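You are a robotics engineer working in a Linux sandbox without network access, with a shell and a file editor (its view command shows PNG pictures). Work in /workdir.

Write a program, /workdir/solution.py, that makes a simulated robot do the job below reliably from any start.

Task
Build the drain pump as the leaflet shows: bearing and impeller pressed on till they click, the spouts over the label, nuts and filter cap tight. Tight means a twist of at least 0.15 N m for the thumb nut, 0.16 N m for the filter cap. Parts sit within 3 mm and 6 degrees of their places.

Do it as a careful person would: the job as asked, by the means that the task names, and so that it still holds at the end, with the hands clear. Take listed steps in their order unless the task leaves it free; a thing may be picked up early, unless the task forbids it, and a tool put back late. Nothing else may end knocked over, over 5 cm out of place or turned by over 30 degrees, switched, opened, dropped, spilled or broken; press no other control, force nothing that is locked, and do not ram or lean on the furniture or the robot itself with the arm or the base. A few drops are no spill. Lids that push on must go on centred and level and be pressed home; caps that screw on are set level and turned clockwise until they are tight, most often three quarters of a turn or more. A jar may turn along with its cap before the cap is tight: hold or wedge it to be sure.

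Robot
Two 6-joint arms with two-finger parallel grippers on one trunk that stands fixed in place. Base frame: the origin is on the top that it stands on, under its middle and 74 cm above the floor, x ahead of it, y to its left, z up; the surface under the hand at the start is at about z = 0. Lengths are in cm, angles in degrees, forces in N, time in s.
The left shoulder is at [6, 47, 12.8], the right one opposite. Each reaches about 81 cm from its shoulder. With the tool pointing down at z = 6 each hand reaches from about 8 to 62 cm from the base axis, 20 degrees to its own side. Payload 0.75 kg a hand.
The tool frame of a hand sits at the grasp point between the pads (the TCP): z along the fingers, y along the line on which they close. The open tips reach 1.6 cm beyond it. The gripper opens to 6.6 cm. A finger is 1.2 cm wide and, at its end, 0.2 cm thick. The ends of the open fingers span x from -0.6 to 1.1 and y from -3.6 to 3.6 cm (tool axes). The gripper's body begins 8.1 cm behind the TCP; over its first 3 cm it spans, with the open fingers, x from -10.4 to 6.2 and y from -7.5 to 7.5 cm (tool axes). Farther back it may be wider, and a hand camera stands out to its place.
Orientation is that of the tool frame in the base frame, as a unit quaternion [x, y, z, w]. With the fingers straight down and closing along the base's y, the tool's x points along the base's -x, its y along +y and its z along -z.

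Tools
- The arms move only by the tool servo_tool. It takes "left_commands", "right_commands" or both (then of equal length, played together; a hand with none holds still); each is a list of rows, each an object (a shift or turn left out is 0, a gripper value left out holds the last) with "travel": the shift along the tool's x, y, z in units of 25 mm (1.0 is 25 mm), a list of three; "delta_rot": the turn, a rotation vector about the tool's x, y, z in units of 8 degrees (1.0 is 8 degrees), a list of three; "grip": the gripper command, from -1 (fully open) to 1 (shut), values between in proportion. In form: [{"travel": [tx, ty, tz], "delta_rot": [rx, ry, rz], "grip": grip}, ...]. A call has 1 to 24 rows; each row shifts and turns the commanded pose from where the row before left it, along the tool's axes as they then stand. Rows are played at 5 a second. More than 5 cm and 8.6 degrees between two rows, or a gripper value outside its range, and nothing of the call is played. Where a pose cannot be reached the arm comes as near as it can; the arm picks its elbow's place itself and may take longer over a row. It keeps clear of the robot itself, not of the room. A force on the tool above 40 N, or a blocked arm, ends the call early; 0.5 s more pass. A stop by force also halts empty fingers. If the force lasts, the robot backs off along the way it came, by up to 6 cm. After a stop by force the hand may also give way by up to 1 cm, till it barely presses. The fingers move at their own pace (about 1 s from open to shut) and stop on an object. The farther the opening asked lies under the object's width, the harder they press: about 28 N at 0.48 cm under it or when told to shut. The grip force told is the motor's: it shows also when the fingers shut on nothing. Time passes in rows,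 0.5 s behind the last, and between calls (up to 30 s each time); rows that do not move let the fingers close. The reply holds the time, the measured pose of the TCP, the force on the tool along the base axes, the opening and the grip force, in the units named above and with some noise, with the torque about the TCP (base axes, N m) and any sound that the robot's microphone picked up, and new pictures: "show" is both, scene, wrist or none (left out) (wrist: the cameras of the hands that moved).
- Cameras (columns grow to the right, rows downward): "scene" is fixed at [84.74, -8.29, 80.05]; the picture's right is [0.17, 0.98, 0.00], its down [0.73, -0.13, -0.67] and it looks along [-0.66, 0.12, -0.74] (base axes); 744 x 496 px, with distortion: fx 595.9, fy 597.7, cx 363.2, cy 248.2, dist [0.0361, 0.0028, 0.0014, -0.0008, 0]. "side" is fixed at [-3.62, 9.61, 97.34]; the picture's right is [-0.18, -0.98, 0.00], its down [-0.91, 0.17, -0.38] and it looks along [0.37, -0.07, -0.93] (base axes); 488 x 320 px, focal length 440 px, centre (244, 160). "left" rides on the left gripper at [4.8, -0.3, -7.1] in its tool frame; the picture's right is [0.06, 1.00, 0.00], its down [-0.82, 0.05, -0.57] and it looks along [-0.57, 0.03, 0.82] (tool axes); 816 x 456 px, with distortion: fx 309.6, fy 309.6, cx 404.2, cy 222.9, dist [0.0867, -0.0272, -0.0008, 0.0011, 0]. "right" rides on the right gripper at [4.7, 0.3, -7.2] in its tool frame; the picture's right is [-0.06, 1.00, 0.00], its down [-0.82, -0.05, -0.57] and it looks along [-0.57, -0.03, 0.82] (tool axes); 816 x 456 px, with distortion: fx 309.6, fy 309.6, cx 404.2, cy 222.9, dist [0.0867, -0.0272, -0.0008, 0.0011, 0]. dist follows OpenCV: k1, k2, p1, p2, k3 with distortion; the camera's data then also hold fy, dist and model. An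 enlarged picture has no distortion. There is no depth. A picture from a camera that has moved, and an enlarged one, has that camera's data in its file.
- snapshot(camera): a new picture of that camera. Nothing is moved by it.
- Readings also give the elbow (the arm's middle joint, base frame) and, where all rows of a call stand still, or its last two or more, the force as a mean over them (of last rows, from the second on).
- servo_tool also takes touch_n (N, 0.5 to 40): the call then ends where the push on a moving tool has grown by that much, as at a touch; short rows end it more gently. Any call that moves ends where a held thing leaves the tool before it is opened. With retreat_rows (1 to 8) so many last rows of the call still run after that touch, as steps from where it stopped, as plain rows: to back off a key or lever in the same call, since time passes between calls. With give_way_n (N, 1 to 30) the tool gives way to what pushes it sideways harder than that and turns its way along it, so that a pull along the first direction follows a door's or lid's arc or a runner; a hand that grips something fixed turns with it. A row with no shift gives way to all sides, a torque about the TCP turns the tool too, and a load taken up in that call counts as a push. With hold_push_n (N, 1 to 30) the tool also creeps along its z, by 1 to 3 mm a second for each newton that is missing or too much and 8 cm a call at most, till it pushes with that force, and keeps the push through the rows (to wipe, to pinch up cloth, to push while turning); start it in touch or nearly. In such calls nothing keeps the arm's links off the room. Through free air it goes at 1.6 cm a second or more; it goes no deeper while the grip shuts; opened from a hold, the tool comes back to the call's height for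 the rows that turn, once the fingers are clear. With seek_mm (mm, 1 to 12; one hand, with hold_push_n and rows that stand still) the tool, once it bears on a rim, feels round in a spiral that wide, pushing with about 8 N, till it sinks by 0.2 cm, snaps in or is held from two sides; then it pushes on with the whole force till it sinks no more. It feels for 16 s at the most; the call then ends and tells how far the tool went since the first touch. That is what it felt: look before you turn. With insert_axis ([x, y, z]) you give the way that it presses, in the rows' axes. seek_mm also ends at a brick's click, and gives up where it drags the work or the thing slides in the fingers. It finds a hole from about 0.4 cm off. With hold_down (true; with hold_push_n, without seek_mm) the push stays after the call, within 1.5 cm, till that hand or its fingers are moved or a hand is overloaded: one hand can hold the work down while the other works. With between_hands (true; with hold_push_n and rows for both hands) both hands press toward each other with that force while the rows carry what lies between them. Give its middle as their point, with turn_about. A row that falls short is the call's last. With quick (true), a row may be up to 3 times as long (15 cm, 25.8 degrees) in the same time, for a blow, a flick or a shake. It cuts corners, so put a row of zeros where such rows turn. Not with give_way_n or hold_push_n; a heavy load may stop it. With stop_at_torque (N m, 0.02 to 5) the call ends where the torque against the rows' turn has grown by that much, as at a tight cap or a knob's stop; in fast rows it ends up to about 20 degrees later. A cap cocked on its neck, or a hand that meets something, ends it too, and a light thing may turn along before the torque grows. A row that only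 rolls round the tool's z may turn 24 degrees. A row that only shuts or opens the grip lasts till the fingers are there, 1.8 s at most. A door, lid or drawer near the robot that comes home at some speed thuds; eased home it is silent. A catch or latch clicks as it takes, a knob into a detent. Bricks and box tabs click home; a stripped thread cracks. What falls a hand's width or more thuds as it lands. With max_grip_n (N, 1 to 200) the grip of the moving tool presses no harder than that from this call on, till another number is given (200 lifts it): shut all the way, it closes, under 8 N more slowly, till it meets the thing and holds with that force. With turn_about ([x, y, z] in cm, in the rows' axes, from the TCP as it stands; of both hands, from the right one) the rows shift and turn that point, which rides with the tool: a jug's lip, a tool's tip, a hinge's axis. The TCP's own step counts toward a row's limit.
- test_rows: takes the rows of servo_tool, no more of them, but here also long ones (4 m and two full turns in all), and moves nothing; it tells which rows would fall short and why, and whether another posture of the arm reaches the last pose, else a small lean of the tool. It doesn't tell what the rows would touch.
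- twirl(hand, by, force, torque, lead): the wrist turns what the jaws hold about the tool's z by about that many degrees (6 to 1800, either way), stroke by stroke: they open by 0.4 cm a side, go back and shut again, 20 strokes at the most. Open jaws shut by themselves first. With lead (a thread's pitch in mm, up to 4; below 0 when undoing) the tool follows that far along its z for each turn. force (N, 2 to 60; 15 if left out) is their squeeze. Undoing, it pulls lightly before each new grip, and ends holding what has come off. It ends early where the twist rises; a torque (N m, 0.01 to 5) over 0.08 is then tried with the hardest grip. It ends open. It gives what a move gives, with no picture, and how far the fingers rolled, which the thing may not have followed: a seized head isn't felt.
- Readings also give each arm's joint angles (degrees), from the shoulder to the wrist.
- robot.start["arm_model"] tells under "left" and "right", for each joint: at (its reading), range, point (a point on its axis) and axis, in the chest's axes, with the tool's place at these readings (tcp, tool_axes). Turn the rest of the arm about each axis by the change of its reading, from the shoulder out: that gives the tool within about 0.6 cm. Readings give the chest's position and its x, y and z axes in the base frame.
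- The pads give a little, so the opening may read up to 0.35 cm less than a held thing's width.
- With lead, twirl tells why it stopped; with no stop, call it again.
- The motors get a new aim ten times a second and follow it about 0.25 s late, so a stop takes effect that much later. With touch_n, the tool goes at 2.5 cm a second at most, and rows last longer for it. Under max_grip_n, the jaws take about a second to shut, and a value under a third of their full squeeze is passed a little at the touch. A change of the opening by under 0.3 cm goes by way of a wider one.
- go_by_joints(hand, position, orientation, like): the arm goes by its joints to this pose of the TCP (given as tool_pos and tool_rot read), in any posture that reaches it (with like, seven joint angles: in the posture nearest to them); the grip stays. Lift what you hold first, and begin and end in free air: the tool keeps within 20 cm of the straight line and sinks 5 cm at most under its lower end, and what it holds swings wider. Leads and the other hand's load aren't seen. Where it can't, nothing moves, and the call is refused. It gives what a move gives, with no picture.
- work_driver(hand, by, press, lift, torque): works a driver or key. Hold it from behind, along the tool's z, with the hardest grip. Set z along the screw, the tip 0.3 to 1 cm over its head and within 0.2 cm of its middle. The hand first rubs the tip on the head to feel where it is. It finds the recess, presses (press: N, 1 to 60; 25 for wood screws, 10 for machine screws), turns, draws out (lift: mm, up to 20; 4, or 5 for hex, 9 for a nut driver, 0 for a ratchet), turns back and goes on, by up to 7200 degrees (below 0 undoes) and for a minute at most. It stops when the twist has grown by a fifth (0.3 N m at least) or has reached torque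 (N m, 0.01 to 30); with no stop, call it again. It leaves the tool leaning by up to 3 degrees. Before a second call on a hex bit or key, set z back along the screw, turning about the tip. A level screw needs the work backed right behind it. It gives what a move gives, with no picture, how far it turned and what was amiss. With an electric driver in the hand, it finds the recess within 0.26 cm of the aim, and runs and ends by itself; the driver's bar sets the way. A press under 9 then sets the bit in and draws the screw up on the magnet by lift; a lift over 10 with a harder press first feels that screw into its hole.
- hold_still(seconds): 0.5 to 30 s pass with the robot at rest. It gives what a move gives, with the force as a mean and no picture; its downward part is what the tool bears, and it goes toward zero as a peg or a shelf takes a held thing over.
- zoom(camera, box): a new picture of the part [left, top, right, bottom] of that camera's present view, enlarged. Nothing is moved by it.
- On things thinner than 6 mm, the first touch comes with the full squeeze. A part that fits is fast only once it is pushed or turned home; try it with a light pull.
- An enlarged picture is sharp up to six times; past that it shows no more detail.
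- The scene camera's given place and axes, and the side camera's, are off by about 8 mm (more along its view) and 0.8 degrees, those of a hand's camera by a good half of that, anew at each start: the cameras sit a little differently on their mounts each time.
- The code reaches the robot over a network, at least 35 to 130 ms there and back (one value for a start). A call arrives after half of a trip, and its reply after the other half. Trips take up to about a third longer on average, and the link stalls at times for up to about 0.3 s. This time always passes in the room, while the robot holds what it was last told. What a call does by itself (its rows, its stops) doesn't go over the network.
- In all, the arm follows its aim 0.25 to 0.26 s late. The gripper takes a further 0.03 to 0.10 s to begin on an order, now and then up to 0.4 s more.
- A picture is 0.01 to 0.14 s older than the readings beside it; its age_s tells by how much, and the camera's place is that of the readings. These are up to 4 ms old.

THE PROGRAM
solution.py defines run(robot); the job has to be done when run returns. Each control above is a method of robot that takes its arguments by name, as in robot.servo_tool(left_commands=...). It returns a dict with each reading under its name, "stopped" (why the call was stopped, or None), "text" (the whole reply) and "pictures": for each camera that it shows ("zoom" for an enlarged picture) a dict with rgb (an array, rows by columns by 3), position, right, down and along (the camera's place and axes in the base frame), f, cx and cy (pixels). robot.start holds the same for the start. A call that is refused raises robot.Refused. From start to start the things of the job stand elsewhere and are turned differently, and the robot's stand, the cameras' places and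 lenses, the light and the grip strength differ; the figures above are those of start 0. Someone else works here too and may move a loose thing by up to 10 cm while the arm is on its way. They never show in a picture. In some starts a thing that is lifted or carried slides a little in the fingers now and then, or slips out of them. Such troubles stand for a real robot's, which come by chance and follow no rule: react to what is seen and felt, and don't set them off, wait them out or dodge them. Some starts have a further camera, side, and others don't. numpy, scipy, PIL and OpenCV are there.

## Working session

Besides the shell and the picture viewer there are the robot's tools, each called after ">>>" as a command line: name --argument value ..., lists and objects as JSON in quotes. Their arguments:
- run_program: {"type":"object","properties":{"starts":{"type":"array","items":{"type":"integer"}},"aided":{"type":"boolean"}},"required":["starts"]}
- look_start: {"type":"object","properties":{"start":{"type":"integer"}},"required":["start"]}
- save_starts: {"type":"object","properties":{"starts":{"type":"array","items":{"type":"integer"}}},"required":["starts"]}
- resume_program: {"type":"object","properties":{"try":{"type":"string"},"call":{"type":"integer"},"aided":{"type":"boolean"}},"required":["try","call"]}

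Start 0 reads:
time_s: 0.0
left_tool_pos: [29.84, 29.5, 34.54]
left_tool_rot: [0.0, 1.0, 0.005, -0.007]
left_force: [0.7, -0.1, 0.4]
left_wrist_torque: [0.04, 0.0, -0.03]
left_finger_gap: 6.61
left_gripper_force: 0.1
left_joint angles: [36.3, -7.3, 0.0, 75.4, 0.0, 112.9, 36.2]
left_elbow: [7.7, 45.8, 43.29]
right_tool_pos: [28.72, -0.96, 23.35]
right_tool_rot: [-0.004, 1.0, -0.011, -0.005]
right_force: [-0.2, -1.9, 0.1]
right_wrist_torque: [0.02, -0.02, 0.01]
right_finger_gap: 6.61
right_gripper_force: 0.1
right_joint angles: [63.7, 41.4, 0.0, 25.2, 0.1, 114.8, 63.2]
right_elbow: [16.81, -25.19, 31.4]
chest position: [-0.01, 0.01, 12.79]
chest axes: [[1.0, -0.0002, 0.0], [0.0002, 1.0, 0.0], [0.0, 0.0, 1.0]]
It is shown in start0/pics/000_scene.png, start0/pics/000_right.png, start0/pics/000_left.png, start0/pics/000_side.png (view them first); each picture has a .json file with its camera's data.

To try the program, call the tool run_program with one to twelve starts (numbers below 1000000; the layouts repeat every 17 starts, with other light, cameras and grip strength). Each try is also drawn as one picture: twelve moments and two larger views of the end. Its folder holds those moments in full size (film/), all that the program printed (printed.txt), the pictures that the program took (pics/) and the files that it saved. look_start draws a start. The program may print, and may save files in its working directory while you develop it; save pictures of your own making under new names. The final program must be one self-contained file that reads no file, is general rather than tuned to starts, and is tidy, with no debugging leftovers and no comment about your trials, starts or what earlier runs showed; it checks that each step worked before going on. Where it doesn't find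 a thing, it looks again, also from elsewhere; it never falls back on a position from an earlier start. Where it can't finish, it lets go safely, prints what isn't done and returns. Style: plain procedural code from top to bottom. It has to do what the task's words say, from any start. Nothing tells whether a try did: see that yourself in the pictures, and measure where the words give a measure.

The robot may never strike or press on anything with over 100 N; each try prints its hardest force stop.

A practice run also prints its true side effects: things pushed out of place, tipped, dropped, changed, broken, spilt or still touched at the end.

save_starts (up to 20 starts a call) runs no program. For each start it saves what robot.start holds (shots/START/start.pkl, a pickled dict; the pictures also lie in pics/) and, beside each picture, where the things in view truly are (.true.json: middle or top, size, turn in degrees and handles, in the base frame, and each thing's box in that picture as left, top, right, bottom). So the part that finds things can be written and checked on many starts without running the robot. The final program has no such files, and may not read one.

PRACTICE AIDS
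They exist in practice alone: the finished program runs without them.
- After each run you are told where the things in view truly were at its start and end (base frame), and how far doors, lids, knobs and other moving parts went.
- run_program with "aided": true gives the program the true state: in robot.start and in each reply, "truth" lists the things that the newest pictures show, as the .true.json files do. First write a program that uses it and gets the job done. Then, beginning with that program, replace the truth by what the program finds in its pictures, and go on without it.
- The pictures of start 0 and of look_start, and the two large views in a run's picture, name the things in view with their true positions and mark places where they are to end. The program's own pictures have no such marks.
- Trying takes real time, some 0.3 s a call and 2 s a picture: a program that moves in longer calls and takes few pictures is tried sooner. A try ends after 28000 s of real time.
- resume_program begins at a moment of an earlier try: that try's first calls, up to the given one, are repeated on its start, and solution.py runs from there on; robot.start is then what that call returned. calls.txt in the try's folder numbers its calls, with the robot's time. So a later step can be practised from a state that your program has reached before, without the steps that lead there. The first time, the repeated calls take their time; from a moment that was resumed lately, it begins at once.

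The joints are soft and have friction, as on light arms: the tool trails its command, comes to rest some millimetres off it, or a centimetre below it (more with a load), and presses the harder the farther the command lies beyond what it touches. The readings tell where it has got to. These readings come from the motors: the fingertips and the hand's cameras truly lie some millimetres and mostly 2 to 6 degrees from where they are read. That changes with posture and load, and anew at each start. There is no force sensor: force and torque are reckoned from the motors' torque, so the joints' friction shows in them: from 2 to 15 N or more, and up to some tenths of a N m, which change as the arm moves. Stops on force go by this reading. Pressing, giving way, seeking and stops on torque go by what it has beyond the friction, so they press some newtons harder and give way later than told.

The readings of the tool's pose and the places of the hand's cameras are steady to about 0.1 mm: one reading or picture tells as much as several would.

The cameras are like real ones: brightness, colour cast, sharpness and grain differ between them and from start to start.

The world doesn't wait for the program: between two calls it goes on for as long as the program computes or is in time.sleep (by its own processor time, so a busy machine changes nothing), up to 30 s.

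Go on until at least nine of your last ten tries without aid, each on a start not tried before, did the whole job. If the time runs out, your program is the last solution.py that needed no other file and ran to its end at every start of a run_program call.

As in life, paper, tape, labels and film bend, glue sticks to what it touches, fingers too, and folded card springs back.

```bash
cd /workdir; ls -laR . | head -50; for f in start0/pics/*.json; do echo $f; cat $f; echo; done; nproc; free -g; python3 -V
```

```text
.:
total 16
drwxr-xr-x  4 agent agent 4096 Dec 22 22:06 .
drwxr-xr-x 22 root  root  4096 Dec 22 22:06 ..
drwxr-xr-x  2 agent agent 4096 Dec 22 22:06 pics
drwxr-xr-x  3 agent agent 4096 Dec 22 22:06 start0

./pics:
total 8
drwxr-xr-x 2 agent agent 4096 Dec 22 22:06 .
drwxr-xr-x 4 agent agent 4096 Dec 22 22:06 ..

./start0:
total 12
drwxr-xr-x 3 agent agent 4096 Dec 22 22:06 .
drwxr-xr-x 4 agent agent 4096 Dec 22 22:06 ..
drwxr-xr-x 2 agent agent 4096 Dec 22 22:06 pics

./start0/pics:
total 1660
drwxr-xr-x 2 agent agent   4096 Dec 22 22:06 .
drwxr-xr-x 3 agent agent   4096 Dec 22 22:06 ..
-rw-r--r-- 1 agent agent    272 Jan  1  1970 000_left.json
-rw-r--r-- 1 agent agent 436555 Jan  1  1970 000_left.png
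-rw-r--r-- 1 agent agent    275 Jan  1  1970 000_right.json
-rw-r--r-- 1 agent agent 553073 Jan  1  1970 000_right.png
-rw-r--r-- 1 agent agent    271 Jan  1  1970 000_scene.json
-rw-r--r-- 1 agent agent 446086 Jan  1  1970 000_scene.png
-rw-r--r-- 1 agent agent    191 Jan  1  1970 000_side.json
-rw-r--r-- 1 agent agent 232836 Jan  1  1970 000_side.png
start0/pics/000_left.json
{"position": [25.17, 29.21, 41.71], "right": [-0.059, 0.9982, 0.0111], "down": [0.8249, 0.0424, 0.5636], "along": [0.5622, 0.0423, -0.826], "f": 309.6, "cx": 404.2, "cy": 222.9, "fy": 309.6, "dist": [0.0867, -0.0272, -0.0008, 0.0011, 0], "model": "radial", "age_s": 0.014}
start0/pics/000_right.json
{"position": [24.03, -0.55, 30.5], "right": [0.0519, 0.9985, -0.0219], "down": [0.8235, -0.0303, 0.5666], "along": [0.5651, -0.0475, -0.8237], "f": 309.6, "cx": 404.2, "cy": 222.9, "fy": 309.6, "dist": [0.0867, -0.0272, -0.0008, 0.0011, 0], "model": "radial", "age_s": 0.045}
start0/pics/000_scene.json
{"position": [84.74, -8.29, 80.05], "right": [0.1736, 0.9848, 0.0], "down": [0.7326, -0.1292, -0.6683], "along": [-0.6581, 0.116, -0.7439], "f": 595.9, "cx": 363.2, "cy": 248.2, "fy": 597.7, "dist": [0.0361, 0.0028, 0.0014, -0.0008, 0], "model": "radial", "age_s": 0.065}
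start0/pics/000_side.json
{"position": [-3.62, 9.61, 97.34], "right": [-0.182, -0.9833, 0.0], "down": [-0.9095, 0.1684, -0.38], "along": [0.3736, -0.0692, -0.925], "f": 439.6, "cx": 244.0, "cy": 160.0, "age_s": 0.078}
2
               total        used        free      shared  buff/cache   available
Mem:               3           0           3           0           0           3
Swap:              0           0           0
Python 3.13.15
```

View /workdir/start0/pics/000_scene.png

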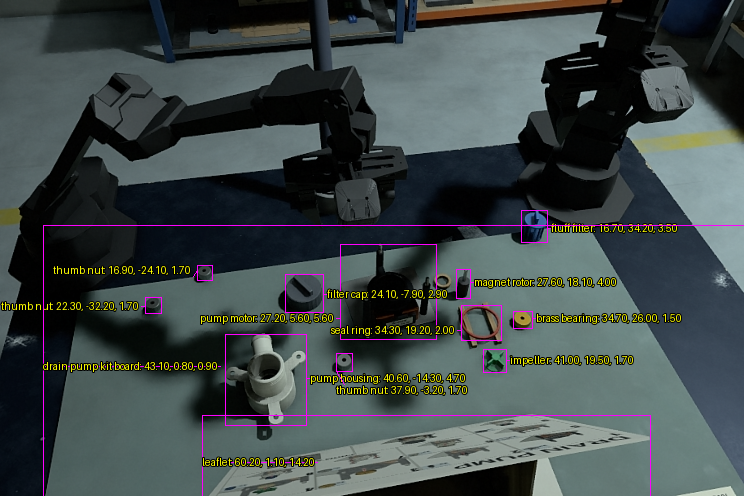

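View /workdir/start0/pics/000_right.png

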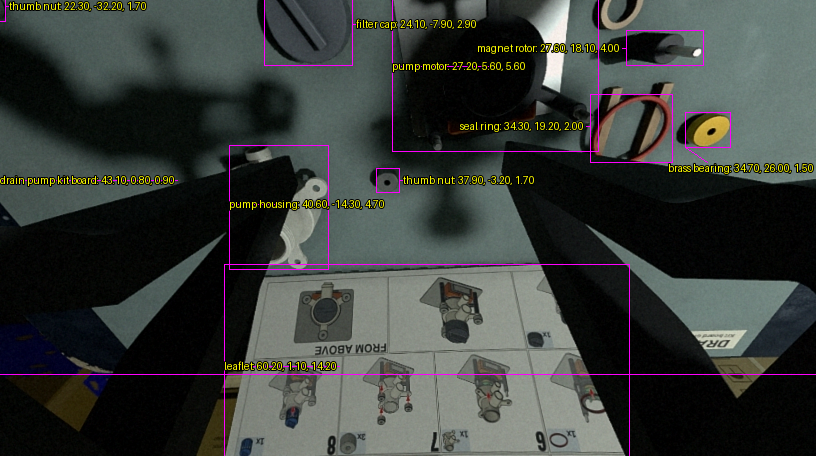

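View /workdir/start0/pics/000_left.png

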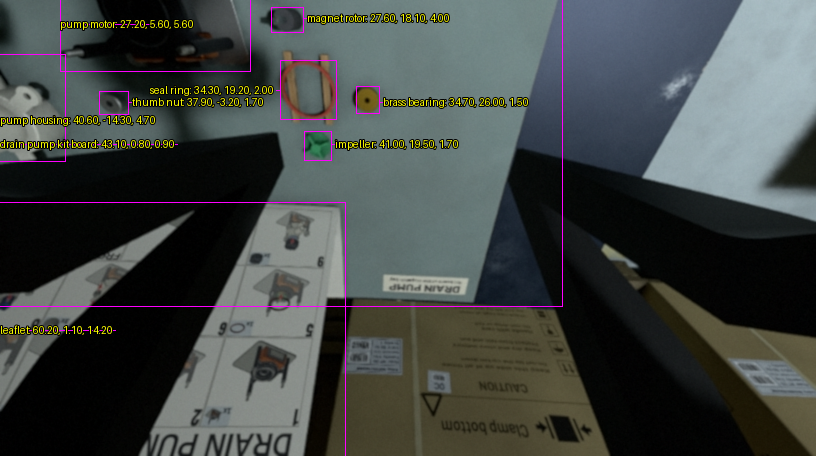

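View /workdir/start0/pics/000_side.png

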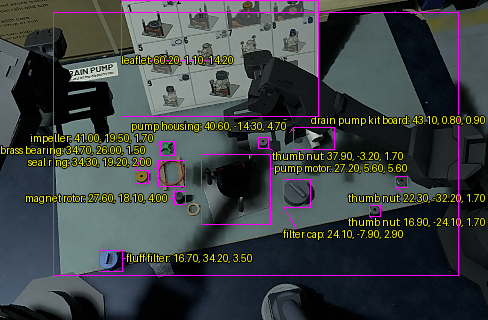

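>>> save_starts --starts '[0,1,2,3,4,5,6,7,8,9,10,11,12,13,14,15,16]'

```text
shots/0: start.pkl, pics/000_scene.true.json, pics/000_right.true.json, pics/000_left.true.json, pics/000_side.true.json
shots/1: start.pkl, pics/000_scene.true.json, pics/000_right.true.json, pics/000_left.true.json, pics/000_side.true.json
shots/2: start.pkl, pics/000_scene.true.json, pics/000_right.true.json, pics/000_left.true.json, pics/000_side.true.json
shots/3: start.pkl, pics/000_scene.true.json, pics/000_right.true.json, pics/000_left.true.json, pics/000_side.true.json
shots/4: start.pkl, pics/000_scene.true.json, pics/000_right.true.json, pics/000_left.true.json, pics/000_side.true.json
shots/5: start.pkl, pics/000_scene.true.json, pics/000_right.true.json, pics/000_left.true.json, pics/000_side.true.json
shots/6: start.pkl, pics/000_scene.true.json, pics/000_right.true.json, pics/000_left.true.json, pics/000_side.true.json
shots/7: start.pkl, pics/000_scene.true.json, pics/000_right.true.json, pics/000_left.true.json, pics/000_side.true.json
shots/8: start.pkl, pics/000_scene.true.json, pics/000_right.true.json, pics/000_left.true.json, pics/000_side.true.json
shots/9: start.pkl, pics/000_scene.true.json, pics/000_right.true.json, pics/000_left.true.json, pics/000_side.true.json
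shots/10: start.pkl, pics/000_scene.true.json, pics/000_right.true.json, pics/000_left.true.json, pics/000_side.true.json
shots/11: start.pkl, pics/000_scene.true.json, pics/000_right.true.json, pics/000_left.true.json, pics/000_side.true.json
shots/12: start.pkl, pics/000_scene.true.json, pics/000_right.true.json, pics/000_left.true.json, pics/000_side.true.json
shots/13: start.pkl, pics/000_scene.true.json, pics/000_right.true.json, pics/000_left.true.json, pics/000_side.true.json
shots/14: start.pkl, pics/000_scene.true.json, pics/000_right.true.json, pics/000_left.true.json, pics/000_side.true.json
shots/15: start.pkl, pics/000_scene.true.json, pics/000_right.true.json, pics/000_left.true.json, pics/000_side.true.json
shots/16: start.pkl, pics/000_scene.true.json, pics/000_right.true.json, pics/000_left.true.json, pics/000_side.true.json
```

```bash
cd /workdir; ls shots/0 shots/0/pics; cat shots/0/pics/000_scene.true.json; python3 -c "
import pickle,pprint
d=pickle.load(open('shots/0/start.pkl','rb'))
for k,v in d.items():
    if k=='pictures':
        for c,p in v.items(): print(c,{a:(b if a!='rgb' else b.shape) for a,b in p.items()})
    else: print(k,v)
"; pip list 2>/dev/null
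```

```text
shots/0:
pics
start.pkl

shots/0/pics:
000_left.json
000_left.png
000_left.true.json
000_right.json
000_right.png
000_right.true.json
000_scene.json
000_scene.png
000_scene.true.json
000_side.json
000_side.png
000_side.true.json
{"time_s": 0.0, "things": [{"name": "pump motor", "centre": [27.2, 5.6, 5.6], "size": [13.2, 11.8, 9.3], "yaw": 97.0, "tilt": 0, "foot_top_z": [0.9, 10.2], "box": [340, 244, 436, 339]}, {"name": "magnet rotor", "centre": [27.6, 18.1, 4.0], "size": [1.9, 1.9, 6.2], "yaw": -60.0, "tilt": 0, "foot_top_z": [0.9, 7.1], "box": [456, 269, 470, 298]}, {"name": "seal ring", "centre": [34.3, 19.2, 2.0], "size": [6.2, 6.2, 0.5], "yaw": -89.0, "tilt": 0, "foot_top_z": [1.7, 2.2], "box": [461, 305, 501, 340]}, {"name": "pump housing", "centre": [40.6, -14.3, 4.7], "size": [11.6, 13.4, 7.6], "yaw": -84.0, "tilt": 0, "foot_top_z": [0.9, 8.5], "box": [225, 334, 306, 425]}, {"name": "fluff filter", "centre": [16.7, 34.2, 3.5], "size": [3.8, 3.8, 5.2], "yaw": 163.0, "tilt": 0, "foot_top_z": [0.9, 6.1], "box": [521, 210, 547, 242]}, {"name": "brass bearing", "centre": [34.7, 26.0, 1.5], "size": [2.8, 2.7, 1.2], "yaw": 25.0, "tilt": 0, "foot_top_z": [0.9, 2.1], "box": [513, 311, 532, 328]}, {"name": "impeller", "centre": [41.0, 19.5, 1.7], "size": [3.4, 3.4, 1.6], "yaw": 29.0, "tilt": 0, "foot_top_z": [0.9, 2.5], "box": [483, 349, 506, 372]}, {"name": "thumb nut", "centre": [22.3, -32.2, 1.7], "size": [2.2, 2.1, 1.6], "yaw": 97.0, "tilt": 0, "foot_top_z": [0.9, 2.5], "box": [145, 297, 161, 313]}, {"name": "thumb nut", "centre": [37.9, -3.2, 1.7], "size": [2.2, 2.1, 1.6], "yaw": 132.0, "tilt": 0, "foot_top_z": [0.9, 2.5], "box": [336, 353, 352, 371]}, {"name": "thumb nut", "centre": [16.9, -24.1, 1.7], "size": [2.2, 2.1, 1.6], "yaw": 46.0, "tilt": 0, "foot_top_z":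 [0.9, 2.5], "box": [197, 265, 212, 280]}, {"name": "filter cap", "centre": [24.1, -7.9, 2.9], "size": [5.8, 5.8, 3.9], "yaw": -147.0, "tilt": 0, "foot_top_z": [0.9, 4.8], "box": [285, 274, 323, 312]}, {"name": "drain pump kit board", "centre": [43.1, 0.8, 0.9], "size": [90.0, 54.0, 1.7], "yaw": -89.0, "tilt": 0, "foot_top_z": [0.0, 1.7], "box": [43, 225, 747, 508]}, {"name": "leaflet", "centre": [60.2, 1.1, 14.2], "size": [42.0, 19.3, 26.5], "yaw": -89.0, "tilt": 0, "foot_top_z": [0.9, 27.4], "box": [202, 415, 650, 506]}]}stopped None
text time_s: 0.0
left_tool_pos: [29.84, 29.5, 34.54]
left_tool_rot: [0.0, 1.0, 0.005, -0.007]
left_force: [0.7, -0.1, 0.4]
left_wrist_torque: [0.04, 0.0, -0.03]
left_finger_gap: 6.61
left_gripper_force: 0.1
left_joint angles: [36.3, -7.3, 0.0, 75.4, 0.0, 112.9, 36.2]
left_elbow: [7.7, 45.8, 43.29]
right_tool_pos: [28.72, -0.96, 23.35]
right_tool_rot: [-0.004, 1.0, -0.011, -0.005]
right_force: [-0.2, -1.9, 0.1]
right_wrist_torque: [0.02, -0.02, 0.01]
right_finger_gap: 6.61
right_gripper_force: 0.1
right_joint angles: [63.7, 41.4, 0.0, 25.2, 0.1, 114.8, 63.2]
right_elbow: [16.81, -25.19, 31.4]
chest position: [-0.01, 0.01, 12.79]
chest axes: [[1.0, -0.0002, 0.0], [0.0002, 1.0, 0.0], [0.0, 0.0, 1.0]]
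time_s 0.0
left_tool_pos [29.84, 29.5, 34.54]
left_tool_rot [0.0, 1.0, 0.005, -0.007]
left_force [0.7, -0.1, 0.4]
left_wrist_torque [0.04, 0.0, -0.03]
left_finger_gap 6.61
left_gripper_force 0.1
left_joint angles [36.3, -7.3, 0.0, 75.4, 0.0, 112.9, 36.2]
left_elbow [7.7, 45.8, 43.29]
right_tool_pos [28.72, -0.96, 23.35]
right_tool_rot [-0.004, 1.0, -0.011, -0.005]
right_force [-0.2, -1.9, 0.1]
right_wrist_torque [0.02, -0.02, 0.01]
right_finger_gap 6.61
right_gripper_force 0.1
right_joint angles [63.7, 41.4, 0.0, 25.2, 0.1, 114.8, 63.2]
right_elbow [16.81, -25.19, 31.4]
chest position [-0.01, 0.01, 12.79]
chest axes [[1.0, -0.0002, 0.0], [0.0002, 1.0, 0.0], [0.0, 0.0, 1.0]]
scene {'position': array([84.74, -8.29, 80.05]), 'right': array([0.1736, 0.9848, 0.    ]), 'down': array([ 0.7326, -0.1292, -0.6683]), 'along': array([-0.6581,  0.116 , -0.7439]), 'f': 595.9, 'cx': 363.2, 'cy': 248.2, 'fy': 597.7, 'dist': array([ 0.0361,  0.0028,  0.0014, -0.0008,  0.    ]), 'model': 'radial', 'age_s': 0.065, 'rgb': (496, 744, 3)}
right {'position': array([24.03, -0.55, 30.5 ]), 'right': array([ 0.0519,  0.9985, -0.0219]), 'down': array([ 0.8235, -0.0303,  0.5666]), 'along': array([ 0.5651, -0.0475, -0.8237]), 'f': 309.6, 'cx': 404.2, 'cy': 222.9, 'fy': 309.6, 'dist': array([ 0.0867, -0.0272, -0.0008,  0.0011,  0.    ]), 'model': 'radial', 'age_s': 0.045, 'rgb': (456, 816, 3)}
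left {'position': array([25.17, 29.21, 41.71]), 'right': array([-0.059 ,  0.9982,  0.0111]), 'down': array([0.8249, 0.0424, 0.5636]), 'along': array([ 0.5622,  0.0423, -0.826 ]), 'f': 309.6, 'cx': 404.2, 'cy': 222.9, 'fy': 309.6, 'dist': array([ 0.0867, -0.0272, -0.0008,  0.0011,  0.    ]), 'model': 'radial', 'age_s': 0.014, 'rgb': (456, 816, 3)}
side {'position': array([-3.62,  9.61, 97.34]), 'right': array([-0.182 , -0.9833,  0.    ]), 'down': array([-0.9095,  0.1684, -0.38  ]), 'along': array([ 0.3736, -0.0692, -0.925 ]), 'f': 439.6, 'cx': 244.0, 'cy': 160.0, 'age_s': 0.078, 'rgb': (320, 488, 3)}
arm_model {'left': {'at': [36.28, -7.33, 0.0, 75.45, 0.01, 112.93, 36.24], 'range': [[-175.0, 175.0], [-104.0, 70.0], [0.0, 0.0], [2.0, 178.0], [-175.0, 175.0], [-105.0, 126.0], [-175.0, 175.0]], 'point': [[6.0, 47.0, -4.8], [6.0, 47.0, 0.0], [6.0, 47.0, 0.0], [7.68, 45.77, 30.52], [22.64, 34.79, 37.97], [30.12, 29.3, 41.7], [29.96, 29.41, 31.23]], 'axis': [[0.0, 0.0, -1.0], [0.5917, 0.8061, 0.0], [0.0, 0.0, 0.0], [0.5917, 0.8061, 0.0], [-0.7481, 0.5491, -0.3727], [0.5918, 0.8061, -0.0002], [0.0149, -0.0107, 0.9998]], 'slides': [False, False, False, False, False, False, False], 'tcp': [29.83, 29.51, 21.73], 'tool_axes': [[-0.9999, 0.0, 0.0141], [0.0001, 0.9999, 0.0107], [-0.0141, 0.0107, -0.9998]]}, 'right': {'at': [63.71, 41.38, 0.0, 25.19, 0.07, 114.81, 63.19], 'range': [[-175.0, 175.0], [-104.0, 70.0], [0.0, 0.0], [2.0, 178.0], [-175.0, 175.0], [-105.0, 126.0], [-175.0, 175.0]], 'point': [[6.0, -47.0, -4.8], [6.0, -47.0, 0.0], [6.0, -47.0, 0.0], [16.76, -25.21, 18.58], [24.89, -8.76, 26.53], [28.96, -0.54, 30.51], [28.84, -0.76, 20.04]], 'axis': [[0.0, 0.0, 1.0], [-0.8965, 0.443, 0.0], [0.0, 0.0, 0.0], [-0.8965, 0.443, 0.0], [0.4064, 0.8226, 0.3976], [-0.8967, 0.4426, 0.0011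], [-0.0116, -0.0211, -0.9997]], 'slides': [False, False, False, False, False, False, False], 'tcp': [28.73, -0.96, 10.54], 'tool_axes': [[-0.9999, -0.0085, 0.011], [-0.0087, 0.9997, -0.021], [-0.0108, -0.0211, -0.9997]]}}
```

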